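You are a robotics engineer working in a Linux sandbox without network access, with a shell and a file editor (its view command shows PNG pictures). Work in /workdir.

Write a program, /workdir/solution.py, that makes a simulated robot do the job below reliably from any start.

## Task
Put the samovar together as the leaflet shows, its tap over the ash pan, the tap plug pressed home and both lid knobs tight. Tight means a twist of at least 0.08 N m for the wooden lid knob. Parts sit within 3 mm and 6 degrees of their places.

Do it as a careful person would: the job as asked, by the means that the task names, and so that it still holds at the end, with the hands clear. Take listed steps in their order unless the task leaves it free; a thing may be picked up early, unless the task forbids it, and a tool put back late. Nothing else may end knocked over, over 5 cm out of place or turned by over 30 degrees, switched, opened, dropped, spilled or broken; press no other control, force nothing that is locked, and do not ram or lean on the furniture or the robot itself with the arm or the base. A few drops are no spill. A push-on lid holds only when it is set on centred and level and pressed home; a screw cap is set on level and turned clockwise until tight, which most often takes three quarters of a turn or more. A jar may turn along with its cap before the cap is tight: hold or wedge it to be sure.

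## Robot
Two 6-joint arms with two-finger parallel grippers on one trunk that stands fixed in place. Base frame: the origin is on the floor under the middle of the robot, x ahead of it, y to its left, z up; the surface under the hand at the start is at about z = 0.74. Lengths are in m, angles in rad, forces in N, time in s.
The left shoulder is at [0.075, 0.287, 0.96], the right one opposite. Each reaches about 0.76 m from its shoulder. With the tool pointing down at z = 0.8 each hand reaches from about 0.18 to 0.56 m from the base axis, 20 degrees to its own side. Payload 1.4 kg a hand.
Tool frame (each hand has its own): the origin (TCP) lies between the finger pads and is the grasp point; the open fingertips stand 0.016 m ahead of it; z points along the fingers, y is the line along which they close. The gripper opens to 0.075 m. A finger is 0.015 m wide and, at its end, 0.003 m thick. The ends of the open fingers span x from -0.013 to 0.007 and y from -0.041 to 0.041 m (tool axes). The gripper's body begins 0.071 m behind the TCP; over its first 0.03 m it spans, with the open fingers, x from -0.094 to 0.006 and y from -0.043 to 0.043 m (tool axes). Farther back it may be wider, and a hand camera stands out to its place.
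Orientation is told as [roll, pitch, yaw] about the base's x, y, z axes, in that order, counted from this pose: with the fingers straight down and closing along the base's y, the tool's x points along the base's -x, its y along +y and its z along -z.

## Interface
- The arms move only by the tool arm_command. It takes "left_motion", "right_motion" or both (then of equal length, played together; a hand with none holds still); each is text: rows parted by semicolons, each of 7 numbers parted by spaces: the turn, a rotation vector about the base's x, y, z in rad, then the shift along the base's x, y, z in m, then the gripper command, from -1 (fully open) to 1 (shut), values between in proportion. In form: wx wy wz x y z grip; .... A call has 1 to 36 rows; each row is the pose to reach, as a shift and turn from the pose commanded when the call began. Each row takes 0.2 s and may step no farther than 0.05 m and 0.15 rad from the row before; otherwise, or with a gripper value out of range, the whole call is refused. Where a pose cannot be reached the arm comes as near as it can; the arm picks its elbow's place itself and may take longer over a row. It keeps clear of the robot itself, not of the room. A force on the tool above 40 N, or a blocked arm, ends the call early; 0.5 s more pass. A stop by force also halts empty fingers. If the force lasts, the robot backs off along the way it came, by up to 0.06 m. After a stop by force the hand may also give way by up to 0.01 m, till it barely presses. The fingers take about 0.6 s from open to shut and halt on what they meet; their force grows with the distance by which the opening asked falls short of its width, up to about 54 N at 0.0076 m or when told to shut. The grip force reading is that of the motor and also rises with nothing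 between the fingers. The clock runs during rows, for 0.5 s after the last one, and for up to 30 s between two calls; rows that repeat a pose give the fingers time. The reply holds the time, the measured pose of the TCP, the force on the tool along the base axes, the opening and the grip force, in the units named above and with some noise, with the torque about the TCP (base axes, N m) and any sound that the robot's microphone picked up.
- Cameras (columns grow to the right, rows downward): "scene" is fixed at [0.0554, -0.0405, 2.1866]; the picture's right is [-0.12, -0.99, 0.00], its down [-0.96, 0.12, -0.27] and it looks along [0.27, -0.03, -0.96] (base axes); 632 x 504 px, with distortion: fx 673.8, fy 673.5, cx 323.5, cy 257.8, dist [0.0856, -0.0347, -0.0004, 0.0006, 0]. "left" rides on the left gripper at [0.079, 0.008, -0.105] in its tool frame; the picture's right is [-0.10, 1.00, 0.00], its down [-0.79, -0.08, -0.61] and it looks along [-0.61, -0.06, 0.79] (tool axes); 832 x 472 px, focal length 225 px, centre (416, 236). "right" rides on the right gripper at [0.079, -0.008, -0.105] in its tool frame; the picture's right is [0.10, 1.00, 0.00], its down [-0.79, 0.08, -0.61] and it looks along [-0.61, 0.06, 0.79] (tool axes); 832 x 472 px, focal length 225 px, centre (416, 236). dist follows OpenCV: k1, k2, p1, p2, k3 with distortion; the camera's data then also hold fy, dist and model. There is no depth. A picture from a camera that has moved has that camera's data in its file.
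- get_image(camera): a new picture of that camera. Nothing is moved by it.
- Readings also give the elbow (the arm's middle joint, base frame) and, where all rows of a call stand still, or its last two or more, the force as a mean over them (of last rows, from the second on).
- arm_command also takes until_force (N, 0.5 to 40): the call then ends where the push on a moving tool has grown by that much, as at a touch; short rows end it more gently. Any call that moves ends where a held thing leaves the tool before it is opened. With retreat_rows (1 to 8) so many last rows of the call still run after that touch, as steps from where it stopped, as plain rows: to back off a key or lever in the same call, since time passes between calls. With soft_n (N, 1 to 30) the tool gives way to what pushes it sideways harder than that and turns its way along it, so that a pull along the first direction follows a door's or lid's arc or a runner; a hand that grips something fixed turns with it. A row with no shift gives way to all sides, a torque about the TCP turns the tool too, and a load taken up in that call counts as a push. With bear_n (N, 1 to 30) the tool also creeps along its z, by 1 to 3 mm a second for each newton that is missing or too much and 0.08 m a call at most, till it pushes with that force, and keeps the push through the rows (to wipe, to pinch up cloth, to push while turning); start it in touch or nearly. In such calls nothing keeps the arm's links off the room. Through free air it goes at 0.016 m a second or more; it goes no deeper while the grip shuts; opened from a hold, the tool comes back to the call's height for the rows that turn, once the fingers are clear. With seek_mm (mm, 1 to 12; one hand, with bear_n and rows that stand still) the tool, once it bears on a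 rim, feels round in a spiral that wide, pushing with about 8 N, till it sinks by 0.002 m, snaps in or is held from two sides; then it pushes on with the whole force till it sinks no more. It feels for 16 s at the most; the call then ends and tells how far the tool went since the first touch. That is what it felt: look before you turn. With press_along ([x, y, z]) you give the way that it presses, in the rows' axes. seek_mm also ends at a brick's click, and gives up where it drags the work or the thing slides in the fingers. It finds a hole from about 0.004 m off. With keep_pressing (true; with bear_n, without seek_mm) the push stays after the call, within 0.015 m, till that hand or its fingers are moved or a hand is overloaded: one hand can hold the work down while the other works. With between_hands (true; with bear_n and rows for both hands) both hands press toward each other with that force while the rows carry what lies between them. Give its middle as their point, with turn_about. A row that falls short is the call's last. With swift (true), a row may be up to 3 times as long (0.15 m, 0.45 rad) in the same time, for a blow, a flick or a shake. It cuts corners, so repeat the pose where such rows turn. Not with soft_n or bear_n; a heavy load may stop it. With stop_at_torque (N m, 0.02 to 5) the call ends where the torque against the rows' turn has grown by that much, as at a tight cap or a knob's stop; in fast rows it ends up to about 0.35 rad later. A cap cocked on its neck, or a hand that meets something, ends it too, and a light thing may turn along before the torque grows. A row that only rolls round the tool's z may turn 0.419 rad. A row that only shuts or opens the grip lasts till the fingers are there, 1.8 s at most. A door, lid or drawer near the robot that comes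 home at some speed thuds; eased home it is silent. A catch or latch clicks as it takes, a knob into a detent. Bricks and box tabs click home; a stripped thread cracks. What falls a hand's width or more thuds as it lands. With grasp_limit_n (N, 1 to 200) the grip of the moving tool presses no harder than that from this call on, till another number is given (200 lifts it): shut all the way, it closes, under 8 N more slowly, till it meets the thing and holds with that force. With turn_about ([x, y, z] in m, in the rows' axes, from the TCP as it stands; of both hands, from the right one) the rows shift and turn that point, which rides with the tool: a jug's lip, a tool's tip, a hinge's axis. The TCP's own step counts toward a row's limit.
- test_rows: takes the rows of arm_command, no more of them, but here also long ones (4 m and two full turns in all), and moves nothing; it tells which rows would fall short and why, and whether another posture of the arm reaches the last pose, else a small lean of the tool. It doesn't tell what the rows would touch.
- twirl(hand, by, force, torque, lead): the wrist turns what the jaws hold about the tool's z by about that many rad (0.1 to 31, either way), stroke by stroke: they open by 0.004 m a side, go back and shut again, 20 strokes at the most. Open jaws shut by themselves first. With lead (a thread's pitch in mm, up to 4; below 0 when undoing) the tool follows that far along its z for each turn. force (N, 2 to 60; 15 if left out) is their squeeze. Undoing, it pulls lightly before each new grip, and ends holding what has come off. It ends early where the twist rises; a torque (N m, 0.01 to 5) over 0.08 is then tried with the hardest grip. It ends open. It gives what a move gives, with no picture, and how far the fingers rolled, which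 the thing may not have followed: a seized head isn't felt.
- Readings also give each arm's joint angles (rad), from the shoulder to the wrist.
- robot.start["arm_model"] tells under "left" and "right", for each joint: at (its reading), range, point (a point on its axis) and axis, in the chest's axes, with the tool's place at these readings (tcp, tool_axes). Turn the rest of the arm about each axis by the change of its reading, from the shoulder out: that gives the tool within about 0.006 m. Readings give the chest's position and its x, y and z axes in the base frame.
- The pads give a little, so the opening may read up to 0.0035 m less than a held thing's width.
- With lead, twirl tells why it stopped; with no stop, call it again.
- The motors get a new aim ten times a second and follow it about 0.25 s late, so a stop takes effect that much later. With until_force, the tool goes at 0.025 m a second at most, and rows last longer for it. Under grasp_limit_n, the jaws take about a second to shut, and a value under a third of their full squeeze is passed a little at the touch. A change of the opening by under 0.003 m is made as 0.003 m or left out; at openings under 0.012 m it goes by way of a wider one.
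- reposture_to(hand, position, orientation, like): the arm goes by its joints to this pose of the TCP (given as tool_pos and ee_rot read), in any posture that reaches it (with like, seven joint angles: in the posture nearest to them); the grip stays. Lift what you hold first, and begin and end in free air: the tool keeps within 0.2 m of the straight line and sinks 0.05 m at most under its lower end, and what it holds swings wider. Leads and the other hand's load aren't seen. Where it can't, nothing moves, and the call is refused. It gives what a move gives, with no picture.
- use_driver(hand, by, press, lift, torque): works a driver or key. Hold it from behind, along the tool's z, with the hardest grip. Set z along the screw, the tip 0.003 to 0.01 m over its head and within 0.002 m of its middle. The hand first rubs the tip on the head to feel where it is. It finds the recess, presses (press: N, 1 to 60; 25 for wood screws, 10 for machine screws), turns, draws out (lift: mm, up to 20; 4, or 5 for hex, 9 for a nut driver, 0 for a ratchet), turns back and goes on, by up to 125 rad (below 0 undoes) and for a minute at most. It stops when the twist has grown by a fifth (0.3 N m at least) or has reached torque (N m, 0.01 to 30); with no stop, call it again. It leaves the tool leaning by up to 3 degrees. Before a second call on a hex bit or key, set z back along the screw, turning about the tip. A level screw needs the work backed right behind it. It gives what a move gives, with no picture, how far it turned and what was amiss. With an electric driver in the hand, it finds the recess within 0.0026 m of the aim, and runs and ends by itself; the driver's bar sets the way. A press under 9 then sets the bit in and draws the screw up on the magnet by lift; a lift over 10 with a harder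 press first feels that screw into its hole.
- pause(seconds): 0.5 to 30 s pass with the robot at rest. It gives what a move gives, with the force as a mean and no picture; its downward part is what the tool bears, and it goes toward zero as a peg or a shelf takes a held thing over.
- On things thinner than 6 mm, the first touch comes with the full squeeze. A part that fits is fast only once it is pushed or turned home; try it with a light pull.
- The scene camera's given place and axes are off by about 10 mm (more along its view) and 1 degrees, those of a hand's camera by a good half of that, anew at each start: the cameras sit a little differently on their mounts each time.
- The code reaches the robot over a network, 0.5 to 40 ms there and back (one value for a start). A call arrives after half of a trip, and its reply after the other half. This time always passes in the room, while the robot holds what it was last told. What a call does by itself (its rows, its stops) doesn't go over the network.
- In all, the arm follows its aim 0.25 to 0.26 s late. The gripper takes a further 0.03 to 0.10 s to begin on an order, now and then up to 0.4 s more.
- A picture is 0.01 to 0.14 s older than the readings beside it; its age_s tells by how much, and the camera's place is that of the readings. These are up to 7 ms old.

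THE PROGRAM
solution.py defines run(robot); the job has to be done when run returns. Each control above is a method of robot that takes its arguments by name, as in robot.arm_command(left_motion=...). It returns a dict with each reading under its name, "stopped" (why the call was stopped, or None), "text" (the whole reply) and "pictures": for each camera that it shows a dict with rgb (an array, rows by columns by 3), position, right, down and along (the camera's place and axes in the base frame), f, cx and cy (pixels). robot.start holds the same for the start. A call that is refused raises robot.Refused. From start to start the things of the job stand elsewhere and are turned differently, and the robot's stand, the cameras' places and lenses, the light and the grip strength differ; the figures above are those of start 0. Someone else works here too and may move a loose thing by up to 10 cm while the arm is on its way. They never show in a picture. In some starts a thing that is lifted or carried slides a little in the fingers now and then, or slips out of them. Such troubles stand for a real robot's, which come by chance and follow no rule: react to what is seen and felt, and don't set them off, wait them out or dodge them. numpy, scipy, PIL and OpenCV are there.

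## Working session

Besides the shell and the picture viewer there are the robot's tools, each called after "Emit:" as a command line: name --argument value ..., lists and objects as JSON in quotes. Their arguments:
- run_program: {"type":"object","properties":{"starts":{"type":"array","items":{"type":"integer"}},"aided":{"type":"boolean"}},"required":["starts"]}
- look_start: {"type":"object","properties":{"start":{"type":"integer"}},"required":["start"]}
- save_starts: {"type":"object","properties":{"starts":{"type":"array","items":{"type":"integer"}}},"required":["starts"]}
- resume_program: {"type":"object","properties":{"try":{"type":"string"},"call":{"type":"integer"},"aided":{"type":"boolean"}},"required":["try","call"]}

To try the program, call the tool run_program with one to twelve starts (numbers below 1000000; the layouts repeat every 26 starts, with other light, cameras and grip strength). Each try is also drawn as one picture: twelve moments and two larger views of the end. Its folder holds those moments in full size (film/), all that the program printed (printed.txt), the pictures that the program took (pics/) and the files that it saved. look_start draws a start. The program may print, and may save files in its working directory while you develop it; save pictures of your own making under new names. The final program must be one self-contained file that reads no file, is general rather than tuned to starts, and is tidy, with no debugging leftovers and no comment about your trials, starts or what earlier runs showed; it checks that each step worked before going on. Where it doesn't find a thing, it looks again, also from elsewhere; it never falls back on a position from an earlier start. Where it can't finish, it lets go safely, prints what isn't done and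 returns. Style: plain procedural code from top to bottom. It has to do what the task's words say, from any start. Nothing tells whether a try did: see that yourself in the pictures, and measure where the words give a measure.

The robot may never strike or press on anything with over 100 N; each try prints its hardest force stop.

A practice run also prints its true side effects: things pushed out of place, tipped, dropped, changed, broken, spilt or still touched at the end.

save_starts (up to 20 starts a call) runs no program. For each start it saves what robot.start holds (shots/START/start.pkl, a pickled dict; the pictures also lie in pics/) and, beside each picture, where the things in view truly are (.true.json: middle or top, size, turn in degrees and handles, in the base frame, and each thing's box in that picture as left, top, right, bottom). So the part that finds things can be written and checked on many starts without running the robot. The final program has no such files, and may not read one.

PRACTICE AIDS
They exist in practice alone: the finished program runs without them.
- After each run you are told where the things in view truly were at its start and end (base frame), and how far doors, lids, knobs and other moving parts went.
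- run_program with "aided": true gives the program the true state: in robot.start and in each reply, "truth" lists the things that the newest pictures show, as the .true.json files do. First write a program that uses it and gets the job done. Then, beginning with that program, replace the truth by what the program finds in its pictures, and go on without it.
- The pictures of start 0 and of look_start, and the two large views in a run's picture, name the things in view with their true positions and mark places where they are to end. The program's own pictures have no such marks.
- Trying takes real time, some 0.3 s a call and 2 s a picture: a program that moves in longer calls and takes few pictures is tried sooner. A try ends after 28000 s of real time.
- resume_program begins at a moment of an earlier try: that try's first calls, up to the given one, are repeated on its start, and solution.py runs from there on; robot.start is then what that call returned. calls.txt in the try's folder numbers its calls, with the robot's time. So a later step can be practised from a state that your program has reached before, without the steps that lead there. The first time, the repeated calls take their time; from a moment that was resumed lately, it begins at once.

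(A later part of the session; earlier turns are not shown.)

```bash
cd /workdir/dev; cat src/i_handle.py
```

```text
# ---------------------------------------------------------------- picking up and putting down

def line_to(hand, T, pace=0.04):
    """Rows that take the tool straight to a pose nearby."""
    now = where(hand)
    shares = np.linspace(0, 1, 6)[1:, None]
    poses = pose(rot(shares * rvec(T @ inv(now))) @ now[:3, :3], now[:3, 3] + shares * (T - now)[:3, 3])
    return glide([S.arm[hand].q, *np.clip(joints_for(hand, poses), LOWEST + 0.02, HIGHEST - 0.02)], pace)


def centre_in_jaws(hand, name, way):
    """Tells the filter that the shut jaws have centred and squared a part."""
    T = inv(where(hand)) @ where(name)
    across, heading = T[1, :3], np.cross(way.T[:3, 1], [0, 0, 1])
    H = np.array([[*across, *np.cross(way.point, across)], [0, 0, 0, *np.cross([0, 0, 1], across)], [0, 0, 0, *np.cross(heading, across)]])
    miss = -np.array([apply(T, way.point[None])[0, 1], across[2], across @ heading])
    constrain(name, hand, H, miss, [0.0004, 0.012, 0.012 if way.flat else 1])


def follow_slide(views, name):
    """Checks whether a part has slid or turned between the fingers, and goes with it if so."""
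    offset, P = S.offset[name], S.P.copy()

    def rate(candidate):
        S.offset[name] = candidate
        fits = [fit_part(view, name, *expect(view, name)[:2]) for view in views]
        return np.mean([f.score * (1 - 0.005 * f.surprise ** 2) for f in fits if f] or 0)

    held_fast = rate(offset)
    lever = adjoint(inv(offset) @ PADS)
    slip = 0.0007 if held_fast > 0.3 else 0.004
    S.P[SLOT[name], SLOT[name]] += lever @ np.diag([slip, .0002, slip, .005, .025, .005]) ** 2 @ lever.T
    doubt(name, [0, 0, 0.003, 0, 0, 0])
    pitches = np.radians(np.arange(-20, 21, 4))
    candidates = PADS @ spin(pitches, (0, 1, 0)) @ inv(PADS) @ offset
    scores = np.array([rate(candidate) for candidate in candidates]) - 0.2 * np.abs(pitches)
    note("slide", name, held_fast, scores.max(), np.degrees(pitches[scores.argmax()]))  # DEV
    slid = scores.max() > max(held_fast + 0.025, 0.36)
    if slid:
        S.offset[name] = candidates[scores.argmax()]
    else:
        S.offset[name], S.P = offset, P
    for view in views:
        if slid or view.arm.hand != S.parent[name]:
            track(view, [name])


def check_hold(hand, *cameras):
    """Takes pictures and makes sure of the part in a hand."""
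    name, way = held_by(hand), S.drive[hand].way
    if S.arm[hand].opening < 0.6 * way.width:
        raise Trouble(f"the {name} slipped out")
    look(*cameras, hand)
    follow_slide([S.view[camera] for camera in (*cameras, hand)], name)
    note("hold", name, S.arm[hand].opening * 1000, (way.T @ S.offset[name])[:3, 3] * 1000, np.degrees(rvec(way.T @ S.offset[name])), "tilt", np.degrees(tilt_of(where(name))), "z", (where(name)[2, 3] - TABLE) * 1000, "mass", S.drive[hand].mass)  # DEV


def finger_room(name):
    """How much wider than a part the fingers open; the boiler leaves little room by the plug and the knobs."""
    return 0.008 if name in ("plug", *KNOBS) and is_on(name) else 0.022


def shut(hand, name):
    set_grip(hand, 0)
    note("grip", name, S.arm[hand].opening * 1000, S.drive[hand].way.width * 1000, DEV.last[hand + "_grasp_force"])  # DEV
    if not -0.0045 < S.arm[hand].opening - S.drive[hand].way.width < 0.003 or S.arm[hand].opening < 0.0005:
        raise Trouble(f"the fingers missed the {name}")


def take_hold(hand, name, way):
    """Brings the fingers round a part and shuts them."""
    drive, form = S.drive[hand], SHAPES[name]
    over = way.top - way.low
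    planned = upright(where(name))
    drive.opening, drive.way = min(way.width + finger_room(name), OPEN), way
    travel(hand, joints_for(hand, shift(z=max(over + 0.02, RISE)) @ planned @ way.T))
    if S.parent[name] == "table":
        doubt(name, [0.002, 0.002, 0, 0, 0, 0.04 if form.period else 0])
    else:
        unsettle(S.parent[name], 0.001, 0.06 if name in KNOBS else 0.01)
    if not look(hand).get(name) or norm((where(name) - planned)[:3, 3]) > 0.015:
        S.missed[name] = 2
        raise Trouble(f"the {name} is not where it was")
    for height, slack in (over + 0.006, min(0.003, (drive.opening - way.width) / 5)), (0, 0.0015):
        follow(hand, line_to(hand, shift(z=height) @ upright(where(name)) @ way.T), free=height > 0)
        look(hand)
        for _ in range(3):
            if not steer(hand, where(hand) @ PADS, shift(z=height) @ upright(where(name)) @ way.T @ PADS,
                         [slack, slack, 0.003 if height else 0.0015, 0.02, 0.02, 0.05], free=height > 0):
                break
    shut(hand, name)


def pick(hand, name, way):
    drive = S.drive[hand]
    park(OTHER[hand])
    take_hold(hand, name, way)
    doubt(name, [0.001, 0.001, 0.0003, 0.012, 0.012, 0.03 if SHAPES[name].period else 0])
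    centre_in_jaws(hand, name, way)
    look(hand)
    if S.missed[name] or norm((where(name) @ way.T @ PADS - where(hand) @ PADS)[:2, 3]) > 0.005:
        raise Trouble(f"the {name} moved as the fingers shut")
    hand_over(name, hand)
    drive.mass, drive.lag_doubt[12], drive.lag_doubt[:, 12] = STEPS[name].mass, 0, 0
    drive.lag_doubt[12, 12] = (0.12 * STEPS[name].mass) ** 2
    follow(hand, line_to(hand, shift(z=RISE) @ where(hand), 0.025), carry=1)
    check_hold(hand)


def bear(hand, force):
    """Stops carrying, and presses down with this force where the hand is."""
    return follow(hand, [S.arm[hand].q] * 3, carry=0, push=(0, 0, -force), free=False)


def open_and_leave(hand, room):
    way = S.drive[hand].way
    bear(hand, 0)
    set_grip(hand, max(way.width, S.arm[hand].opening) + room)
    follow(hand, line_to(hand, shift(z=way.top - way.low + 0.018) @ where(hand)))


def set_on_table(name):
    T = where(name)
    declare(name, "table", shift(*T[:2, 3], TABLE) @ spin(yaw_of(T)), standing(0.003, 0.05 if SHAPES[name].period else 0.001))


def put_down(hand, name, spot):
    travel(hand, joints_for(hand, shift(z=RISE) @ spot @ inv(S.offset[name])))
    check_hold(hand)
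    follow(hand, line_to(hand, shift(z=0.008) @ spot @ inv(S.offset[name])))
    steer(hand, where(name), shift(z=0.008) @ spot, [0.005, 0.005, 0.004, 0.03, 0.03, 0.06])
    path = line_to(hand, shift(z=TABLE - 0.003 - where(name)[2, 3]) @ where(hand), 0.012)
    follow(hand, path, carry=np.linspace(1, 0.7, len(path)), free=False)
    note("down", name, (where(name)[2, 3] - TABLE) * 1000, np.degrees(tilt_of(where(name))))  # DEV
    bear(hand, 1)
    set_on_table(name)
    open_and_leave(hand, 0.02)
    if not look(hand).get(name):
        S.missed[name] = 2
        raise Trouble(f"the {name} is not where it was put")


# ---------------------------------------------------------------- fitting the parts together

def nearest_seat(name):
    """A part's seat, turned as near to the part as its symmetry allows."""
    seat = seat_of(name)
    turn = yaw_of(inv(seat) @ where(name))
    return seat @ spin(turn - wrap(turn, SHAPES[name].period or 1e-6))


def off_seat(name):
    return inv(nearest_seat(name)) @ where(name)


def line_to_seat(hand, name, offset, pace=0.02):
    return line_to(hand, nearest_seat(name) @ offset @ inv(S.offset[name]), pace)


def set_in_seat(name):
    step, play = STEPS[name], 0.0001 if name in KNOBS else 0.001
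    turn = wrap(yaw_of(inv(where(step.parent)) @ where(name)), SHAPES[name].period or 1e-6)
    declare(name, step.parent, step.seat @ spin(turn), [play, play, .002, .015, .015, .03 if SHAPES[name].period else .001])


def settle(name):
    """Tells the filter that a part sits level at the height of its seat."""
    T = off_seat(name)
    constrain(name, S.parent[name], np.eye(6)[2:5], -np.r_[T[2, 3], rvec(T)[:2]], [0.0001, 0.002, 0.002])


def unsettle(name, shifted=0.0005, turned=0.01):
    """A part and those under it may have moved a little in their seats."""
    if name != "table":
        doubt(name, [shifted, shifted, 0.0001, 0.001, 0.001, turned if SHAPES[name].period else 0])
        unsettle(S.parent[name], shifted / 2, turned / 2)


def enter(hand, name, watchers, aside=np.eye(4)):
    """Lines a part up just before its seat and takes it in by one joint alone, which keeps its way true."""
    step, joint = STEPS[name], int(name != "pan")
    for _ in range(6):
        entry = nearest_seat(name) @ way_out(name, step.depth) @ aside
        out = entry[:3, :3] @ way_out(name, 1)[:3, 3]
        q = joints_for(hand, entry @ inv(S.offset[name]))
        sweep = jacobian(hand, q, (entry @ step.mouth)[:3, 3])[:3, joint]
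        inward = -np.eye(6)[joint] / (out @ sweep)
        wanted = tool_at(S.arm[hand], q - 0.005 * inward) @ S.offset[name]
        if not steer(hand, where(name) @ step.mouth, wanted @ step.mouth, [0.0009] * 3 + [0.025, 0.025, 0.03], 0.0025 * inward):
            break
        check_hold(hand, *watchers)
    versus(name, step.parent)  # DEV
    gap = out @ ((where(name) - entry) @ step.mouth)[:3, 3]
    follow(hand, glide([S.arm[hand].q, S.arm[hand].q + (gap + (0.005 if joint else 0.007)) * inward], 0.012), free=False)
    note("entered", off_seat(name)[:3, 3] * 1000)  # DEV


def lifts_lid(hand, watchers, hung):
    """Tells whether the lid still has the pose hung against the hand, rather than sitting on the boiler."""
    lead, offset = 0, S.offset["lid"]
    for view in map(picture, (*watchers, hand)):
        for sign, S.offset["lid"] in (1, inv(where("boiler")) @ where(hand) @ hung), (-1, offset):
            fitted = fit_part(view, "lid", *expect(view, "lid")[:2])
            lead += sign * fitted.score * (1 - 0.005 * fitted.surprise ** 2) if fitted else 0
            note("pull", view.arm.hand, sign, fitted and (round(fitted.score, 2), round(fitted.surprise, 1)), (S.offset["lid"] - offset)[:3, 3] * 1000)  # DEV
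    return lead > 0


def lower_in(hand, name, watchers):
    step = STEPS[name]
    for _ in range(4):
        enter(hand, name, watchers)
        x, y = (inv(nearest_seat(name)) @ where("lid"))[:2, 3] / 2 if name == "crown" else (0, 0)  # it rests on the lid
        follow(hand, line_to_seat(hand, name, shift(x, y, -0.002), 0.015), free=False)
        bear(hand, 3)
        unsettle(step.parent)
        look(*watchers, hand)
        versus(name, step.parent)  # DEV
        if off_seat(name)[2, 3] < max(0.5 * step.depth, 0.0042):
            return
        down, hung = where(hand), inv(where(hand)) @ where(step.parent)
        follow(hand, line_to_seat(hand, name, shift(z=step.depth + (0.015 if name in KNOBS else 0.008))), carry=1, free=False)
        if name in KNOBS and lifts_lid(hand, watchers, hung):  # so the thread has caught
            follow(hand, line_to(hand, shift(z=-0.003) @ down, 0.012), free=False)
            bear(hand, 3)
            unsettle("lid", 0.001, 0.03)
            return
        check_hold(hand, *watchers)
    raise Trouble(f"the {name} does not go in")


def slide_in(hand, name, watchers):
    for x, z in np.array([(0, 2.5), (0, 4.2), (0, 0.8), (1.8, 2.5), (-1.8, 2.5)]) / 1000:
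        enter(hand, name, watchers, shift(x, 0, z))
        follow(hand, line_to_seat(hand, name, shift(0, -0.082, 0.002)), free=False, push=0.7 * seat_of(name)[:3, 1])
        unsettle("firebox", 0.001, 0.015)
        look(*watchers, hand)
        if off_seat(name)[1, 3] > -0.092:
            follow(hand, line_to_seat(hand, name, shift(y=-0.004, z=0.001)), free=False)
            follow(hand, line_to_seat(hand, name, shift(y=0.003), 0.01), free=False, push=1.5 * seat_of(name)[:3, 1])
            unsettle("firebox", 0.001, 0.015)
            look(*watchers, hand)
            versus(name, "firebox")  # DEV
            if off_seat(name)[1, 3] > -0.004:
                return
        follow(hand, line_to_seat(hand, name, shift(y=-0.108, z=0.002)), free=False)
        check_hold(hand, *watchers)
    raise Trouble("the pan does not go in")


def press_plug(hand):
    """Presses the plug home while the other hand holds the boiler down by its far rim."""
    helper = OTHER[hand]
    q = joints_for(helper, where("boiler") @ np.array([way.T for way in RIM_GRASPS]))
    costs = (awkwardness(q) + [0.5 * way.slant + 15 * abs((way.T @ PADS)[0, 3]) for way in RIM_GRASPS]
             + 100 * np.maximum(0.05 - arm_gap(helper, *arm_balls(helper, q, 0.025), S.arm[hand].q), 0))
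    note("rim", costs.min(), costs.argmin(), arm_gap(helper, *arm_balls(helper, q, 0.025), S.arm[hand].q)[costs.argmin()] * 1000)  # DEV
    take_hold(helper, "boiler", RIM_GRASPS[costs.argmin()])
    heard = ""
    for who, force in (helper, 8), (hand, 15), (helper, 19), (hand, 26), (hand, 35), (hand, 15), (helper, 8), (hand, 3):
        if force < 30 or "snap" not in heard:
            heard += bear(who, force)["text"]
            note("press", who, force, off_seat("plug")[:3, 3] * 1000, DEV.last[who + "_force"], "snap" in heard)  # DEV
    open_and_leave(helper, 0.02)


def stroke_range(hand, name, start):
    """The clockwise turns between which the hand can swing round a knob."""
    turns = start + np.arange(-42, 43) * 0.1
    low, high = (over_knob(hand, where(name)[:3, 3], turns, lift) for lift in (0, 0.021))
    free = ((leeway(low) > 0.09) & (leeway(high) > 0.04) & (high[:, 2] > -1.15) & (np.abs(low[42, 5] + turns - start) < np.pi)
            & (shelf_gap(*arm_balls(hand, low, 0.035)) > 0.03))
    free = np.r_[np.cumprod(free[41::-1])[::-1], 1, np.cumprod(free[43:])] > 0
    ends = turns[free & (clearance(hand, low, 0.035, [name, "lid"]) > 0.004)]
    return ends.min(initial=start), ends.max(initial=start)


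def screw(hand, name):
    """Turns a knob down its stud, stroke by stroke, till it is so tight that it drags the lid round against the arm."""
    park(OTHER[hand])
    lid, stud = shift(*where("lid")[:3, 3]) @ spin(yaw_of(nearest_seat("lid"))), STEPS[name].seat[:3, 3]
    turn, drag = -yaw_of(where(hand) @ DOWN), -yaw_of(off_seat("lid"))
    first, last = stroke_range(hand, name, turn)
    note("range", np.degrees([first, turn, last]))  # DEV
    while S.turned[name] < 2 * FREE_TURN and last - first > 0.25:
        if turn > last - 0.1:
            set_grip(hand, 0.031)
            path = over_knob(hand, where(name)[:3, 3], np.r_[turn, np.linspace(turn, first, 16)], np.r_[0.01, [0.021] * 16])
            follow(hand, [*glide([S.arm[hand].q, *path[:2]], 0.04), *glide(path[1:], 0.125)])
            unsettle("lid", 0.001, 0.05)
            look(hand)
            turn, drag = first, -yaw_of(inv(lid) @ where("lid"))
            set_grip(hand, 0.035)
            follow(hand, glide([S.arm[hand].q, *over_knob(hand, where(name)[:3, 3], turn, np.array([0.015, 0]))], 0.03))
            note("regrip", (where(hand) @ PADS - where(name))[:3, 3] * 1000); versus("lid", "boiler")  # DEV
            shut(hand, name)
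        near_end = S.turned[name] > FREE_TURN - 0.1
        swing = min(last - turn, 0.16 if near_end else FREE_TURN - S.turned[name])
        shares = np.linspace(0, 1, int(swing / 0.2) + 2)[1:]
        path = over_knob(hand, apply(lid @ spin(drag * (shares - 1)), stud[None])[:, 0], turn + swing * shares)
        S.turned[name] += swing
        follow(hand, glide([S.arm[hand].q, *path], 0.11), push=(0, 0, -3.5 if near_end else -1.5), free=False)
        turn, before = turn + swing, drag
        drag = -np.arctan((inv(lid) @ where(hand) @ PADS)[1, 3] / stud[0])
        S.offset["lid"] = S.offset["lid"] @ spin(before - drag)
        note("stroke", np.degrees(S.turned[name]), np.degrees(drag), (path[-1, 5] - S.arm[hand].q[5]) * 1000, DEV.last[hand + "_wrist_torque"][2]); tell(name, "lid", "boiler", camera=hand)  # DEV
        if drag > max(0.17, before + 0.03) or path[-1, 5] - S.arm[hand].q[5] > 0.03:
            unsettle("lid", 0.0015, 0.07)
            return
    raise Trouble(f"the {name} does not get tight")


def post_watcher(hand, name):
    """Brings the free hand's camera to where it sees a part go in. Gives the hands that watch."""
    step = STEPS[name]
    mouth = shift(0, -0.06, 0.02) if name == "pan" else shift(z=step.depth) @ step.mouth
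    size = {"pan": 0.035, "boiler": 0.045}.get(name, np.clip(S.drive[hand].way.width / 2, 0.016, 0.03))
    busy = joints_for(hand, shift(z=[0, 0.04]) @ nearest_seat(name) @ inv(S.offset[name]))
    goal = vantage(OTHER[hand], (seat_of(name) @ mouth)[:3, 3], size, 0.19, 0.35,
                   [camera_frame(S.arm[hand])[0][:3, 3]], busy=busy)
    take_post(OTHER[hand], goal)
    return [] if goal is None else [OTHER[hand]]


def make_fast(hand, name):
    """Presses or screws a part that is in its seat, where that is called for, and lets go of it."""
    if name == "plug":
        press_plug(hand)
    if name in KNOBS:
        screw(hand, name)
    S.fast.add(name)
    open_and_leave(hand, min(finger_room(name), 0.016))


def assemble(hand, name, seat):
    step, lift = STEPS[name], name == "pan"
    travel(hand, joints_for(hand, seat @ way_out(name, step.depth + 0.02) @ shift(z=0.01 * lift) @ inv(S.offset[name])))
    check_hold(hand)
    watchers = post_watcher(hand, name)
    check_hold(hand, *watchers)
    follow(hand, line_to_seat(hand, name, way_out(name, step.depth + 0.007) @ shift(z=0.002 * lift), 0.025))
    check_hold(hand, *watchers)
    (slide_in if name == "pan" else lower_in)(hand, name, watchers)
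    set_in_seat(name)
    make_fast(hand, name)


def look_over(name):
    """Looks at the samovar, at the height of a part, from its front and its back. Tells which parts are seen in place."""
    target = np.r_[where("firebox")[:2, 3], apply(where(name), SHAPES[name].middle)[0, 2]]
    for hand in sorted(SIDE, key=lambda hand: norm(where(hand)[:3, 3] - target)):
        goal = vantage(hand, target, 0.075, 0.24, 0.55, [target + S.site[:3, 0]])
        take_post(hand, goal)
    unsettle(name, 0.001)
    seen = look(*SIDE)
    for other in ["firebox"] if name == "firebox" else filter(is_on, TURNABLE):
        turn = best_turn(other, [(view, expect(view, other)[0]) for view in S.view.values()],
                         np.radians(np.arange(-45, 46)))
        S.offset[other] = S.offset[other] @ spin(turn)
        doubt(other, standing(0, 0.015))
    for view in S.view.values():
        seen.update({other: True for other, there in track(view, ["firebox", *filter(is_on, STEPS)]).items() if there})
    note("unseen", [other for other in STEPS if is_on(other) and not seen.get(other)])  # DEV
    for other in filter(is_on, STEPS): versus(other, STEPS[other].parent)  # DEV
    return seen


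def grip_in_seat(name):
    """Takes hold of a part that is on the samovar. Gives the hand."""
    costs = [both_costs(name, T, True) for T in (upright(where(name)), nearest_seat(name))]
    total = np.array([costs[0][hand] + costs[1][hand] for hand in SIDE])
    if total.min() == np.inf:
        raise Trouble(f"no hand can get at the {name}")
    hand = list(SIDE)[total.min(1).argmin()]
    park(OTHER[hand])
    take_hold(hand, name, STEPS[name].ways[total.min(0).argmin()])
    return hand


def true_up(name):
    """Turns a part back in its seat where it has been dragged round."""
    for attempt in range(4):
        if abs(yaw_of(off_seat(name))) < 0.045 + 0.01 * attempt:
            return
        note("askew", name, np.degrees(yaw_of(off_seat(name))))  # DEV
        hand = grip_in_seat(name)
        hand_over(name, hand)
        try:
            for _ in range(3):
                turn = -yaw_of(off_seat(name))
                if abs(turn) > 0.015:
                    follow(hand, line_to_seat(hand, name, spin(0.012 * np.sign(turn)), 0.03), carry=0, free=False)
        finally:
            set_in_seat(name)
            settle(name)
        open_and_leave(hand, 0.014)
        look_over(name)
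    raise Trouble(f"the {name} stays askew")


def sits(name):
    T = off_seat(name)
    if name == "firebox":
        return norm(T[:3, 3]) < 0.009 and abs(yaw_of(T)) < 0.12
    return norm(T[:2, 3]) < 0.004 and T[2, 3] < 0.003 and tilt_of(T) < 0.07


def verify(name):
    """Makes sure that a part is in its place, and that none under it has been turned."""
    note("placed", name)  # DEV
    if name in ("firebox", *KNOBS, "teapot", "cap") or not (look(*SIDE).get(name) and sits(name)):
        if not look_over(name).get(name):
            set_on_table(name)
            S.missed[name] = 2
            raise Trouble(f"the {name} is not seen in its place")
    versus(name, STEPS[name].parent)  # DEV
    if not sits(name):
        S.fast.discard(name)
        raise Trouble(f"the {name} does not sit right")
    settle(name)
    for other in filter(is_on, reversed(TURNABLE)):
        true_up(other)


def move_once(name, aside=False):
    """Takes a part to its place, or to a spot from which it gets there. True in the first case."""
    for _ in range(12):
        hand, way, place, final = plan(name, aside)
        S.failed.append((hand, way))
        if not meets_body(hand, [where(name) @ way.T, place @ way.T]):
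            break
    pick(hand, name, way)
    if final and name != "firebox":
        assemble(hand, name, place)
    else:
        put_down(hand, name, place)
    S.failed = []
    return final
```

```bash
cd /workdir/dev; cat src/a_base.py src/c_filter.py
```

```text
"""Puts the samovar together, guided by the two hand cameras.

Outline models of the parts are fitted to the pictures. A Kalman filter turns these
fits into the places of the parts and the errors of the arms' readings. Moves are
planned in joint space and lead each joint by its friction.
"""
import re
from itertools import product
from types import SimpleNamespace

import cv2
import numpy as np
from numpy.linalg import inv, norm
from scipy.spatial import ConvexHull
from scipy.spatial.transform import Rotation

TABLE = 0.74
SIDE = {"left": 1, "right": -1}
OTHER = {"left": "right", "right": "left"}
S = SimpleNamespace()  # all that is known of the robot and the parts; filled by begin()


class Trouble(Exception):
    """A step did not work out."""


# ---------------------------------------------------------------- poses

def unit(v):
    return v / np.maximum(norm(v, axis=-1, keepdims=True), 1e-12)


def wrap(angle, period=2 * np.pi):
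    return (angle + period / 2) % period - period / 2


def rot(v):
    v = np.array(v, float)
    return Rotation.from_rotvec(v.reshape(-1, 3)).as_matrix().reshape(*v.shape, 3)


def rvec(R):
    return Rotation.from_matrix(R[..., :3, :3]).as_rotvec()


def pose(R, p=(0, 0, 0)):
    T = np.zeros(np.broadcast_shapes(np.shape(R)[:-2], np.shape(p)[:-1]) + (4, 4))
    T[..., :3, :3], T[..., :3, 3], T[..., 3, 3] = R, p, 1
    return T


def shift(x=0.0, y=0.0, z=0.0):
    return pose(np.eye(3), np.stack(np.broadcast_arrays(x, y, z), -1))


def spin(angle, axis=(0, 0, 1)):
    return pose(rot(np.multiply.outer(angle, axis)))


def twist(x):
    return pose(rot(x[3:]), x[:3])


def yaw_of(T):
    return np.arctan2(T[..., 1, 0] - T[..., 0, 1], T[..., 0, 0] + T[..., 1, 1])


def tilt_of(T):
    return np.arccos(np.clip(T[..., 2, 2], -1, 1))


def upright(T):
    return shift(*T[:3, 3]) @ spin(yaw_of(T))


def apply(T, points):
    return points @ np.swapaxes(T[..., :3, :3], -1, -2) + T[..., None, :3, 3]


def adjoint(T):
    """Takes a small shift and turn from the axes of T to those that T is given in."""
    R = T[:3, :3]
    return np.block([[R, np.cross(T[:3, 3], R.T).T], [np.zeros((3, 3)), R]])


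# ---------------------------------------------------------------- the arms' build

PIVOTS = np.array([[.06, 0, .96], [.08, 0, .96], [.08, 0, 1.224], [.325, 0, 1.284], [.399, 0, 1.284], [.399, 0, 1.284]])
AXES = np.array([[0, 0, 1.], [0, 1, 0], [0, 1, 0], [0, 1, 0], [0, 0, -1], [1, 0, 0]])
FLANGE = pose([[0, 0, 1], [0, 1, 0], [-1, 0, 0]], [.5653, 0, 1.24])
LOWEST = np.array([-2.58, -1.536, -1.25, -1.536, -1.536, -2.059])
HIGHEST = np.array([2.58, 2.059, 1.483, 1.536, 1.536, 2.059])
DOWN = np.diag([-1., 1, -1, 1])
PADS = shift(0.001, 0, 0.010)


def links(hand, q):
    """How each of the six links is displaced from the posture in which all angles are zero."""
    R = rot(q[..., None] * AXES)
    turns = pose(R, PIVOTS - (R @ PIVOTS[:, :, None])[..., 0])
    chain = [shift(y=0.3 * SIDE[hand])]
    for j in range(6):
        chain.append(chain[-1] @ turns[..., j, :, :])
    return chain[1:]


def forward(hand, q):
    return links(hand, q)[5] @ FLANGE


def jacobian(hand, q, point):
    """Shift of a point that rides with the tool, and turn of the tool, for a turn of each joint."""
    chain = np.array(links(hand, q))
    axes = (chain[:, :3, :3] @ AXES[:, :, None])[..., 0]
    return np.c_[np.cross(axes, point - apply(chain, PIVOTS[:, None])[:, 0]), axes].T


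def inverse(hand, T):
    """Joint angles for tool poses; the elbow comes out past its range where a pose is too far."""
    w = T[..., :3, 3] - .1663 * T[..., :3, 2] - .044 * T[..., :3, 0] - [.06, .3 * SIDE[hand], .96]
    q1 = np.arctan2(w[..., 1], w[..., 0])
    T = spin(-q1) @ T
    pitch, q5 = np.arctan2(-T[..., 2, 2], T[..., 0, 2]), -np.arcsin(np.clip(T[..., 1, 2], -1, 1))
    out, up = np.hypot(w[..., 0], w[..., 1]) - .02 - .074 * np.cos(pitch), w[..., 2] + .074 * np.sin(pitch)
    a, b, d = .264, np.hypot(.245, .06), np.hypot(out, up)
    q2 = np.arctan2(out, up) - np.arccos(np.clip((a * a + d * d - b * b) / (2 * a * d), -1, 1))
    q3 = np.arcsin(np.clip((a * a + b * b - d * d) / (2 * a * b), -1, 1)) + np.arctan2(.06, .245)
    T = spin(q5) @ spin(-pitch, (0, 1, 0)) @ T
    return np.stack([q1, q2, q3, pitch - q2 - q3, q5, np.arctan2(T[..., 2, 1], T[..., 1, 1])], -1)


def leeway(q):
    return np.minimum(q - LOWEST, HIGHEST - q).min(-1)


def finger_section(side, opening, z):
    """The corners of a finger's cross section, z mm ahead of the TCP."""
    levels = [-70, -52, -13.4, 1.1, 15.5]
    back, thick = np.interp(z, levels, [-94, -52, -26, -17, -5]), np.interp(z, levels, [24.3, 23.3, 6.7, 4.2, 2.2])
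    return np.array([(x, side * (500 * opening + y), z) for x in (7, back / 2, back) for y in (0, thick)]) / 1000


def hand_pieces(opening):
    """Convex pieces of the gripper in the tool's axes."""
    spans = [(15.5, 1.1), (1.1, -13.4), (-13.4, -52), (-52, -70)]
    fingers = [np.vstack([finger_section(side, opening, z) for z in span]) for side in (-1, 1) for span in spans]
    body = [product((-94, 8), (-43, 43), (-64, -87)), product((-74, -14), (-30, 30), (-87, -200))]
    return fingers + [np.array(list(corners)) / 1000 for corners in body]


# ---------------------------------------------------------------- the estimate of arms and parts

# How far each arm may be from its readings: its base, joint zeros, play and sag, its camera's
# mount, and a drift that changes with the posture.
ARM_DOUBT = {"base": [.008, .008, .006, .012, .012, .015], "zero": [.01, .02, .015, .055, .035, .035],
             "play": [.0013] * 6, "sag": [0, .001, .001, .008, .008, 0],
             "drift": [.001, .001, .001, .0035, .0035, .0035], "mount": [.0004] * 3 + [.003] * 3}
KEYS = [*product(SIDE, ARM_DOUBT), *SHAPES]
SLOT = {key: slice(6 * i, 6 * i + 6) for i, key in enumerate(KEYS)}
PLAY = np.array([.003, .001, .0004, .0017, .0035, .004])
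LINK_MASSES = [(1, 1.3, [.08, 0, 1.09]), (2, .9, [.2, 0, 1.28]), (3, .45, [.39, 0, 1.33]), (5, 1.1, [.47, 0, 1.284])]


def own_weight(hand, q):
    """The torques with which the joints hold up the arm."""
    chain = links(hand, q)
    return sum(9.81 * mass * jacobian(hand, q, apply(chain[k], np.array([at]))[0])[2] * (np.arange(6) <= k)
               for k, mass, at in LINK_MASSES)


def joint_error(arm):
    zero, play, sag = (S.x[SLOT[arm.hand, kind]] for kind in ("zero", "play", "sag"))
    return zero + (play - PLAY) * arm.strain + sag * arm.torque


def tool_at(arm, q):
    """Where the tool truly is when the joints read q."""
    return twist(S.x[SLOT[arm.hand, "base"]]) @ forward(arm.hand, q + joint_error(arm)) @ twist(S.x[SLOT[arm.hand, "drift"]])


def joints_for(hand, T):
    """What the joints read when the tool truly is at T."""
    bare = inv(twist(S.x[SLOT[hand, "base"]])) @ T @ inv(twist(S.x[SLOT[hand, "drift"]]))
    return inverse(hand, bare) - joint_error(S.arm[hand])


def tool_frame(arm):
    """The tool's pose, and how it shifts and turns with the filter's state."""
    T, J = tool_at(arm, arm.q), np.zeros((6, len(S.x)))
    screws = jacobian(arm.hand, arm.q + joint_error(arm), np.zeros(3))
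    for kind, block in zip(ARM_DOUBT, [np.eye(6), screws, screws * arm.strain, screws * arm.torque, adjoint(T)]):
        J[:, SLOT[arm.hand, kind]] = block
    return T, J


def camera_frame(arm):
    T, J = tool_frame(arm)
    T = T @ S.mount[arm.hand] @ twist(S.x[SLOT[arm.hand, "mount"]])
    J[:, SLOT[arm.hand, "mount"]] = adjoint(T)
    return T, J


def frame(name):
    """The same for the table, a hand or a part. Each part rides on one of these, its parent."""
    if name == "table":
        return np.eye(4), np.zeros((6, len(S.x)))
    if name in SIDE:
        return tool_frame(S.arm[name])
    T, J = frame(S.parent[name])
    T = T @ S.offset[name]
    J[:, SLOT[name]] = adjoint(T)
    return T, J


def where(name):
    if name in SIDE:
        return tool_at(S.arm[name], S.arm[name].q)
    return np.eye(4) if name == "table" else where(S.parent[name]) @ S.offset[name]


def rides_on(name, carrier):
    return name == carrier or name in S.parent and rides_on(S.parent[name], carrier)


def doubt(key, spread):
    S.P[SLOT[key], SLOT[key]] += np.diag(np.square(spread))


def declare(name, parent, offset, spread):
    """Starts afresh with a part."""
    S.parent[name], S.offset[name] = parent, offset
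    S.P[SLOT[name]] = S.P[:, SLOT[name]] = 0
    doubt(name, spread)


def hand_over(name, parent):
    """From now on the part rides on another parent."""
    (T, J), (parent_T, parent_J) = frame(name), frame(parent)
    F = np.eye(len(S.x))
    F[SLOT[name]] = adjoint(inv(T)) @ (J - parent_J)
    S.P = F @ S.P @ F.T
    S.parent[name], S.offset[name] = parent, inv(parent_T) @ T


def let_drift(hand, change):
    keep, slot = np.exp(-change), SLOT[hand, "drift"]
    S.x[slot] *= keep
    S.P[slot] *= keep
    S.P[:, slot] *= keep
    doubt((hand, "drift"), np.multiply(ARM_DOUBT["drift"], np.sqrt(1 - keep ** 2)))


def expect(view, name):
    """A part's pose in a camera's axes, the covariance of that in its own axes, and its link to the state."""
    (T, J), (C, camera_J) = frame(name), camera_frame(view.arm)
    link = adjoint(inv(T)) @ (J - camera_J)
    return inv(C) @ T, link @ S.P @ link.T + 1e-10 * np.eye(6), link


def absorb(link, spread, fitted):
    """Updates the filter with a fit, which moved a part from where it was expected."""
    gain = S.P @ link.T @ inv(spread)
    S.x += gain @ fitted.move
    S.P -= gain @ (spread - fitted.spread) @ gain.T
    S.P = (S.P + S.P.T) / 2
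    for name in S.parent:
        S.offset[name] = S.offset[name] @ twist(S.x[SLOT[name]])
    for name in SHAPES:
        S.x[SLOT[name]] = 0



def constrain(name, other, H, miss, noise):
    """Updates the filter with the knowledge that H times a part's move against another thing equals miss."""
    link = adjoint(inv(where(name))) @ (frame(name)[1] - frame(other)[1])
    spread = link @ S.P @ link.T + 1e-10 * np.eye(6)
    gain = spread @ H.T @ inv(H @ spread @ H.T + np.diag(noise) ** 2)
    absorb(link, spread, SimpleNamespace(move=gain @ miss, spread=spread - gain @ H @ spread))
```

```bash
cd /workdir/dev; cat src/d_vision.py src/e_find.py
```

```text
# ---------------------------------------------------------------- fitting outlines to pictures

FOCAL, CENTRE = 224.9, np.array([415.5, 235.5])
OPPONENT = np.float32([[.333, .333, .333], [1.5, -1.5, 0], [.4, .4, -.8]]).T
FINGER_OUTLINES = {
    -1: [(-44, -23.5, -62.5), (7, -24, -62.3), (7.2, -23.8, -54.6), (7.3, -6.5, -13.5), (6.9, -1.9, 13.6), (5.4, 0, 15),
         (-4.8, 0, 15.1), (-17.6, 0, 1.1), (-49.3, 0, -45.9)],
    1: [(-39.5, 0, -36.5), (-17.6, 0, 1.1), (-4.7, 0, 15.3), (5.7, 0, 14.7), (6.7, 2.1, 13.9), (7.1, 6.8, -13.4),
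        (7.1, 21.3, -47.9), (6.1, 23.1, -51.8), (4.6, 24.3, -69.3), (-32, 24.5, -69.1)]}


def project(p):
    return p[..., :2] / np.maximum(p[..., 2:], 1e-3) * FOCAL + CENTRE


def rays(uv):
    return np.concatenate([(uv - CENTRE) / FOCAL, np.ones_like(uv[..., :1])], -1)


def sample(image, uv):
    if uv.size == 0:
        return np.zeros(uv.shape[:-1] + image.shape[2:], image.dtype)
    values = cv2.remap(image, np.float32(uv).reshape(len(uv), -1, 2), None, cv2.INTER_LINEAR, borderMode=cv2.BORDER_REPLICATE)
    return values.reshape(uv.shape[:-1] + image.shape[2:])


def in_sight(view, uv):
    return sample(view.clear, uv) == 255


def cast(bodies, points):
    """For rays from the camera through the points: the share of the way at which a body is met, and its tone."""
    shares, tones = [np.full(len(points), 1e9)], [np.zeros(len(points))]
    for form, T in bodies:
        eye, ways = inv(T)[:3, 3], points @ T[:3, :3]
        for planes in form.solids:
            slope = ways @ planes[:, :3].T + 1e-12
            t = -(planes[:, :3] @ eye + planes[:, 3]) / slope
            enter, leave = np.where(slope < 0, t, 0), np.where(slope > 0, t, np.inf).min(1)
            shares.append(np.where(enter.max(1) < leave, enter.max(1), np.inf))
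            tones.append(planes[enter.argmax(1), 4])
        if len(form.cones):
            e, up = eye - form.cones[:, :3], form.cones[:, 3:6]
            height, r, flare, tone = form.cones[:, 6:].T
            k, ez, dz = flare / height, (e * up).sum(1), ways @ up.T
            a = (ways * ways).sum(1)[:, None] - (1 + k * k) * dz * dz
            b = ways @ e.T - (ez + k * (r + k * ez)) * dz
            square = b * b - a * ((e * e).sum(1) - ez * ez - (r + k * ez) ** 2)
            t = (np.multiply.outer([-1, 1], np.sqrt(np.abs(square))) - b) / a
            z = ez + t * dz
            t = np.where((square > 0) & (t > 0) & (z >= 0) & (z <= height), t, np.inf).min(0)
            shares.append(t.min(1))
            tones.append(tone[t.argmin(1)])
    return np.min(shares, 0), np.array(tones, int)[np.argmin(shares, 0), np.arange(len(points))]


def neighbours(view, name, T):
    """The known parts that may show before or behind a part at T, all in the camera's axes."""
    from_world = inv(camera_frame(view.arm)[0])
    middle = apply(T, SHAPES[name].middle)[0]
    bodies = []
    for other in S.parent:
        form, U = SHAPES[other], from_world @ where(other)
        at = apply(U, form.middle)[0]
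        if other != name and norm(unit(at) - unit(middle)) < form.radius / norm(at) + SHAPES[name].radius / norm(middle):
            bodies.append((form, U))
    return bodies


def edge_pixels(edges, T):
    """Pixel, normal and length in the picture of each piece of edge."""
    uv = project(apply(T, edges[:, :3]))
    run = project(apply(T, edges[:, :3] + edges[:, 3:6])) - uv
    return uv, unit(run[:, ::-1] * [1, -1]), norm(run, axis=1)


def outline(view, form, T, others):
    """The edges of a shape at T that should show, the colour step across each, and its weight."""
    edges, bodies = form.edges, [(form, T), *others]
    sight = edges[:, :3] - inv(T)[:3, 3]
    a, b = (np.einsum("ij,ij->i", sight, edges[:, k:k + 3]) < 0 for k in (6, 9))
    edges = edges[np.where(edges[:, 12] > 0, a | b, a != b)]
    points = apply(T, edges[:, :3] + 0.0004 * unit(edges[:, 6:9] + edges[:, 9:12]))
    shown = in_sight(view, project(points))
    edges = edges[shown][cast(bodies, points[shown])[0] > 1]
    uv, normal, length = edge_pixels(edges, T)
    step = np.subtract(*np.split(TINT[cast(bodies, rays(np.r_[uv + .8 * normal, uv - .8 * normal]))[1]], 2))
    return edges, step, np.minimum(length, 2.5) * np.where(step.any(1), 1, 0.4)


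def pixel_motion(points, T):
    """How points of a body move in the picture for a small shift and turn in its own axes."""
    p = apply(T, points)
    slope = FOCAL / p[:, 2, None, None] * (T[:2, :3] - (p[:, :2] / p[:, 2:])[:, :, None] * T[2, :3])
    return np.concatenate([slope, np.cross(points[:, None], slope)], 2)


def edge_strength(difference, level, step):
    """Size of colour differences, and how far each is an edge with the step that is expected."""
    slope = difference / (level + 30) @ OPPONENT
    size = np.sqrt(np.einsum("...i,...i", slope, slope)) + 1e-6
    agrees = 1 / (1 + np.exp(-8 * (slope @ np.float32(step[:, :, None]))[..., 0] / size))
    return size, agrees * np.maximum(size - 0.02, 0) / (size + 0.08)


def edge_offsets(view, uv, normal, step, reach):
    """How far along its normal each edge is seen, and how surely."""
    s = np.arange(-np.ceil(2.5 * reach + 2.5), np.ceil(2.5 * reach + 3.5))
    at = uv[:, None] + s[:, None] * normal[:, None]
    colours = sample(view.fine, at)
    size, strength = edge_strength(colours[:, 2:] - colours[:, :-2], sample(view.soft, at[:, 1:-1]), step)
    a, b, c = size[:, :-2], size[:, 1:-1], size[:, 2:]
    offset = s[2:-2] + np.clip(0.5 * (c - a) / np.maximum(2 * b - a - c, 1e-9), -.5, .5)
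    weight = ((b > a) & (b >= c)) * strength[:, 1:-1] ** 2 * np.exp(-.5 * (offset / reach) ** 2)
    total = weight.sum(1)
    return (weight * offset).sum(1) / (total + 1e-12), total / (total + .15)


def best_move(view, edges, step, weight, T, moves, penalty):
    """Of many moves of an outline, the one that lays it best on the picture's edges."""
    some = np.searchsorted(np.cumsum(weight), (np.arange(90) + .5) / 90 * weight.sum())
    uv, normal, _ = edge_pixels(edges[some], T)
    at = uv[:, None] + np.swapaxes(pixel_motion(edges[some, :3], T) @ moves.T, 1, 2)
    ahead, behind = (sample(view.fine, at + d * normal[:, None]) for d in (1.6, -1.6))
    return moves[np.argmax(edge_strength((ahead - behind) / 2, (ahead + behind) / 2, step[some])[1].mean(0) - penalty)]


def fit(view, edges_at, T, spread):
    """Moves an outline, expected at T with this covariance, onto the picture. None if too little of it shows."""
    edges, step, weight = edges_at(T)
    if weight.sum() < 20:
        return None
    centre = np.average(edges[:, :3], 0, weight)
    motion = pixel_motion(centre[None], T)[0]
    variances, axes = np.linalg.eigh(motion @ spread @ motion.T)
    move = np.zeros(6)
    if variances[1] > 1:
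        counts = np.minimum(np.ceil(2 * np.sqrt(variances)), 18).astype(int)
        grid = np.array(list(product(*[np.linspace(-3.3, 3.3, 2 * n + 1) for n in counts])))
        grid = grid[norm(grid, axis=1) < 3.5]
        moves = grid / np.sqrt(variances) @ axes.T @ motion @ spread
        move = best_move(view, edges, step, weight, T, moves, 0.004 * (grid ** 2).sum(1))
    lever = adjoint(shift(*centre))
    floor = lever @ np.diag([0.0002 + 0.001 * norm(T[:3, 3])] * 3 + [0.004] * 3) ** 2 @ lever.T
    uv = project(apply(T, edges[:, :3]))
    depth_error = (centre - inv(T)[:3, 3]) * 0.25 / norm(uv.std(0))
    floor[:3, :3] += np.outer(depth_error, depth_error)
    for reaches in (2.2, 1.8, 1.4), (1.2, 1.0, 0.9, 0.9):
        edges, step, weight = edges_at(T @ twist(move))
        for reach in reaches:
            uv, normal, _ = edge_pixels(edges, T @ twist(move))
            offset, sure = edge_offsets(view, uv, normal, step, reach)
            J = np.einsum("ij,ijk->ik", normal, pixel_motion(edges[:, :3], T @ twist(move)))
            weighted = J.T * sure * weight / 2.5
            soften = inv(np.eye(6) + weighted @ J @ floor)
            after = inv(soften @ weighted @ J + inv(spread))
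            move = after @ soften @ weighted @ (offset + J @ move)
    return SimpleNamespace(move=move, spread=after, T=T @ twist(move), size=weight.sum(),
                           score=sure @ weight / (weight.sum() + 5), surprise=np.sqrt(move @ inv(spread) @ move))


def fit_part(view, name, T, spread):
    others = neighbours(view, name, T)
    return fit(view, lambda U: outline(view, SHAPES[name], U, others), T, spread)


def likeness(view, uv, tones):
    """How well the colours at these pixels go with these tones, from 0 to 1."""
    miss = (np.log(sample(view.fine, uv) * view.gain + 30) @ OPPONENT - TINT[tones]) / TINT_SPREAD[tones]
    return 1 / (1 + (np.einsum("...i,...i", miss, miss) / 7) ** 3)


def colour_match(view, name, T):
    """How well the colours go with a part at T, and the share of it that shows."""
    form = SHAPES[name]
    corners = project(apply(T, form.points))
    uv = corners.min(0) + np.ptp(corners, axis=0) * np.mgrid[-.1:1.1:24j, -.1:1.1:24j].reshape(2, -1).T
    depth, tones = cast([(form, T)], rays(uv))
    shown = (depth < cast(neighbours(view, name, T), rays(uv))[0]) & in_sight(view, uv)
    return likeness(view, uv, tones) @ shown / max(shown.sum(), 1), shown.sum() / max((depth < 9).sum(), 1)


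def clear_of_hands(hand, opening, others=()):
    """The pixels of a hand's camera that neither its own gripper nor other convex pieces cover."""
    clear = np.full((472, 832), 255, np.uint8)
    for piece in [*(apply(inv(S.mount[hand]), p) for p in hand_pieces(opening)), *others]:
        if (piece[:, 2] > 0.01).any():
            corners = project(np.c_[piece[:, :2], np.maximum(piece[:, 2], 0.01)])
            cv2.fillConvexPoly(clear, cv2.convexHull(np.int32(corners.round())), 0)
    return cv2.erode(clear, np.ones((7, 7)), borderValue=0)


def make_view(hand, rgb):
    """A picture together with the arm's readings and with the gains that make the table its usual green."""
    fine = cv2.GaussianBlur(np.float32(rgb), (0, 0), 0.7)
    view = SimpleNamespace(arm=S.arm[hand], fine=fine, soft=cv2.GaussianBlur(fine, (0, 0), 3))
    if hand not in S.mount:
        S.mount[hand] = find_mount(view)
    from_world = inv(camera_frame(view.arm)[0])
    other = [apply(from_world @ where(OTHER[hand]), p) for p in hand_pieces(S.arm[OTHER[hand]].opening)]
    shelf = apply(from_world, np.mgrid[-.1:.14:13j, -.5:.5:51j, .7:.888:2j].reshape(3, -1).T)
    view.clear = clear_of_hands(hand, view.arm.opening, [*other, shelf[shelf[:, 2] > 0.01]])
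    uv = project(apply(from_world, np.mgrid[.28:.62:30j, -.45:.5:80j, TABLE:TABLE:1j].reshape(3, -1).T))
    colours = sample(fine, uv[in_sight(view, uv)])
    if hand in S.gain:
        colours = colours[np.abs(np.log(colours * S.gain[hand] + 30) @ OPPONENT - TINT[0])[:, 1:].max(1) < 0.12]
    if len(colours) > 50:
        S.gain[hand] = np.float32([115, 145, 120]) / np.median(colours, 0)
    view.gain = S.gain.get(hand, 1)
    return view


def find_mount(view):
    """The camera's pose on its hand, from the outline of the fingers."""
    side = SIDE[view.arm.hand]
    lines = [(np.array(line) / 1000 + [0, s * view.arm.opening / 2, 0])[::side] * [1, side, 1]
             for s, line in FINGER_OUTLINES.items()]
    edges = np.array([[*(a + s * (b - a)), *unit(b - a) / 1000]
                      for line in lines for a, b in zip(line, line[1:]) for s in stations(norm(b - a))])
    step, weight = np.tile([1, 0, 0], (len(edges), 1)), np.full(len(edges), 2)
    T = inv(shift(.079, .0075 * side, -.1045) @ spin(np.pi / 2 + .0975 * side) @ spin(-.659, (1, 0, 0)))
    moves = np.pad(np.mgrid[-8:9, -6:7, -8:9].reshape(3, -1).T, ((0, 0), (0, 3)))
    for pitch in 0.002, 0.0007:
        T = T @ twist(best_move(view, edges, step, weight, T, moves * pitch, 0))
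    for _ in range(3):
        T = fit(view, lambda _: (edges, step, weight), T, np.diag([.002] * 3 + [.008] * 3) ** 2).T
    return inv(T)


def track(view, names):
    """Fits known parts in a picture, the surest first, and updates the filter. Tells of each in sight if it is there."""
    eye = camera_frame(view.arm)[0][:3, 3]
    seen = {}
    for name in sorted(names, key=lambda n: norm(where(n)[:3, 3] - eye) / min(SHAPES[n].radius, 0.05)):
        T, spread, link = expect(view, name)
        least_share, least_score = (0.03, 0.38) if name in [S.focus, *S.done] else (0.25, 0.46)
        share = colour_match(view, name, T)[1] if norm(T[:3, 3]) < 0.7 else 0
        fitted = share >= least_share and fit_part(view, name, T, spread)
        if not fitted:
            continue
        if S.parent[name] == "table" and share > 0.5 and (fitted.surprise > 3 or fitted.score < 0.48):
            nudge = standing(0.005, 0.06 if SHAPES[name].period else 0)
            wider = spread + np.diag(nudge) ** 2
            second = fit_part(view, name, T, wider)
            if (second and second.score > max(0.48, fitted.score + (0.08 if fitted.surprise < 3 else -0.01))
                    and colour_match(view, name, second.T)[0] > 0.7):
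                doubt(name, nudge)
                fitted, spread = second, wider
                note("nudged", name, second.move * 1000)  # DEV
        colour, share = colour_match(view, name, fitted.T)
        unsure = share < 0.5 and name not in [S.focus, *S.done]
        seen[name] = fitted.score > least_score and colour > 0.45 and fitted.surprise < (2.5 if unsure else 4.5)
        note("track", name, seen[name], fitted.score, colour, share, fitted.size, fitted.surprise, fitted.move * 1000)  # DEV
        if seen[name]:
            absorb(link, spread, fitted)
            S.missed[name] = 0
        elif share > 0.4 and fitted.size > 60 and fitted.score * colour < 0.2:
            S.missed[name] += 1
    return seen


# ---------------------------------------------------------------- finding the parts

GRID = np.mgrid[0.14:0.88:0.003, -0.68:0.72:0.003].transpose(1, 2, 0)


def standing(across, turn):
    """The doubt about a part that stands flat on something."""
    return [across, across, 0.0002, 0.002, 0.002, turn]


def disc_sum(image, radius):
    reach = int(radius / 3)
    return cv2.filter2D(image, -1, np.float32(np.hypot(*np.mgrid[-reach:reach + 1, -reach:reach + 1]) <= radius / 3))


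def tone_map(views, tone, height):
    """How much each place of the grid, at this height over the table, shows a tone, and how well it is seen."""
    total, weight = np.zeros((2, *GRID.shape[:2]), np.float32)
    for view in views:
        p = apply(inv(camera_frame(view.arm)[0]), np.insert(GRID, 2, TABLE + height / 1000, 2))
        uv = project(p)
        sharpness = in_sight(view, uv) / np.maximum(np.einsum("...i,...i", p, p), 0.08) ** 2
        total += sharpness * likeness(view, uv, TONE[tone])
        weight += sharpness
    return total / (weight + 0.5), weight / (weight + 0.5)


def find_edge(views):
    """How far ahead of the robot the table begins."""
    green, seen = tone_map(views, "table", 0)
    rows = (green - 0.4 * seen - 0.01)[GRID[:, 0, 0] < 0.34][:, np.abs(GRID[0, :, 1]) < 0.4]
    return GRID[np.cumsum(rows.sum(1)).argmin() + 1, 0, 0]


def blobs(views, tone, radius, height):
    """Places on the table with a patch of this tone and size, the likeliest first."""
    patch = tone_map(views, tone, height)[0]
    inner, outer = (disc_sum(patch, r) for r in (radius, 1.35 * radius + 6))
    score = (inner - 0.8 * (outer - inner)) / (np.pi * radius ** 2 / 9)
    peaks = (score == cv2.dilate(score, np.ones((11, 11)))) & (score > 0.12)
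    return GRID[peaks][np.argsort(-score[peaks])]


def gap_to(name, points):
    """How far points are from the bulk of a part."""
    p = apply(inv(where(name)), points)[..., None, :]
    bulk = SHAPES[name].bulk
    aside = norm(np.maximum(np.abs(p[..., :2] - bulk[:, 2:4]) - bulk[:, 4:], 0), axis=-1) - bulk[:, 0]
    above = np.maximum(p[..., 2] - bulk[:, 1], -p[..., 2])
    return (np.hypot(np.maximum(aside, 0), np.maximum(above, 0)) + np.minimum(np.maximum(aside, above), 0)).min(-1)


def slot_turn(fits):
    """The quarter turn of the firebox that brings its slot, darker than the wall beside it, to the front."""
    turns, evidence = np.radians([0, 90, -90, 180]), np.array([0.01, 0, 0, 0])
    x, z = np.mgrid[-.052:.052:53j, .025:.035:6j].reshape(2, -1)
    for (view, T), (i, turn) in product(fits, enumerate(turns)):
        points = apply(T @ spin(turn), np.c_[x, np.full(len(x), -0.06), z])
        facing = unit(points.mean(0)) @ (T @ spin(turn))[:3, 1]
        shown = in_sight(view, project(points)) & (cast(neighbours(view, "firebox", T), points)[0] > 1)
        if facing > 0.15 and shown.mean() > 0.75:
            light = np.log((sample(view.fine, project(points)) * view.gain).mean(1) + 10)
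            darker = np.percentile(light[shown & (np.abs(x) > 0.037)], 25) - np.percentile(light[shown & (np.abs(x) < 0.031)], 15)
            evidence[i] += min(facing, 0.6) * (np.clip(darker, 0, 0.6) - 0.2)
    note("turn", "slot", evidence * 10)  # DEV
    return turns[evidence.argmax()]


def best_turn(name, fits, turns=None):
    """The turn about its own axis with which a part, and any knobs on it, go best with these pictures and poses."""
    if name == "firebox":
        return slot_turn(fits)
    period = SHAPES[name].period
    if turns is None:
        turns = np.arange(0, period, period / 72)
    marks = {name: np.eye(4), **{knob: S.offset[knob] for knob in KNOBS if S.parent.get(knob) == name}}
    evidence = np.zeros(len(turns))
    for (view, T), (mark, offset) in product(fits, marks.items()):
        others = neighbours(view, mark, T @ offset)
        for i, U in enumerate(T @ spin(turns) @ offset):
            edges, step, weight = outline(view, SHAPES[mark], U, others)
            uv, normal, _ = edge_pixels(edges, U)
            evidence[i] += (edge_offsets(view, uv, normal, step, 1.0)[1] - np.where(step.any(1), 0.25, 0.1)) @ weight
    note("turn", name, np.degrees(turns[evidence.argmax()]), evidence.max() - evidence[np.abs(turns).argmin()], np.sort(evidence[(evidence >= np.roll(evidence, 1)) & (evidence >= np.roll(evidence, -1))] - evidence.max())[::-1][1:4])  # DEV
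    return wrap(turns[(evidence - np.abs(wrap(turns, period))).argmax()], period)


def examine(views, name, T, spread):
    """Fits a part near T in the pictures that show that place best. Gives a score, the pose and the fits."""
    cameras = [camera_frame(view.arm)[0] for view in views]
    worth = np.array([colour_match(view, name, inv(C) @ T)[1] ** 2 / max(norm((C - T)[:3, 3]), 0.25)
                      for view, C in zip(views, cameras)])
    scores, fits = [], []
    for i in np.argsort(-worth)[:5]:
        if worth[i] > max(0.8, 0.5 * worth.max()):
            declare(name, "table", T, spread)
            fitted = fit_part(views[i], name, *expect(views[i], name)[:2])
            del S.parent[name]
            if fitted:
                scores.append(fitted.score * colour_match(views[i], name, fitted.T)[0])
                fits.append((views[i], fitted.T))
                if scores[-1] == max(scores):
                    found = cameras[i] @ fitted.T
                    T = shift(*found[:2, 3], T[2, 3]) @ spin(yaw_of(found @ inv(T))) @ pose(T[:3, :3])
    return np.mean(scores or 0), T, fits


def find(views, name, least=0.25):
    """Searches pictures for a part that stands on the table, and declares it if it is there."""
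    form = SHAPES[name]
    known = dict(S.parent), dict(S.offset)
    S.parent = {other: parent for other, parent in S.parent.items() if not rides_on(other, name)}
    places = [xy for xy in blobs(views, *form.blob)
              if all(gap_to(other, np.array([[*xy, TABLE + 0.003]]))[0] > 0.005 for other in S.parent)]
    found = []
    for xy in places[:3]:
        cornered = name in ("firebox", "pan")
        score, T, fits = examine(views, name, shift(*xy, TABLE), standing(0.004 + form.radius / 12, 0.001))
        if cornered and fits:
            turns = np.arange(0, np.pi / 2 if name == "firebox" else 2 * np.pi, np.pi / 12)
            tries = [examine([fits[0][0]], name, U, standing(0.008, 0.1))
                     for U in shift(*xy, TABLE) @ spin(turns) @ shift(y=-form.bulk[0, 3])]
            tries.sort(key=lambda t: -t[0])
            score, T, fits = max((examine(views, name, t[1], standing(0.004, 0.05)) for t in tries[:3]), key=lambda t: t[0])
        if form.period and name != "pan" and score > least / 2:
            score, T, fits = examine(views, name, T @ spin(best_turn(name, fits)), standing(0.004, 0.05))
        note("find", name, xy, T[:2, 3], score, len(fits))  # DEV
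        found.append((score, T, fits))
    score, T, fits = max(found, key=lambda f: f[0], default=(0, None, None))
    S.parent, S.offset = known
    if score > least:
        S.missed[name] = 0
        declare(name, "table", T, standing(0.004, 0.05 if form.period else 0.001))
        if name == "block" and S.parent.get("plug", "block") == "block":
            turn = best_turn("plug", [(view, U @ shift(z=0.004)) for view, U in fits])
            declare("plug", "block", shift(z=0.004) @ spin(turn), [.0004, .0004, .0003, .015, .015, .2])
            S.missed["plug"] = 0
    return score > least
```

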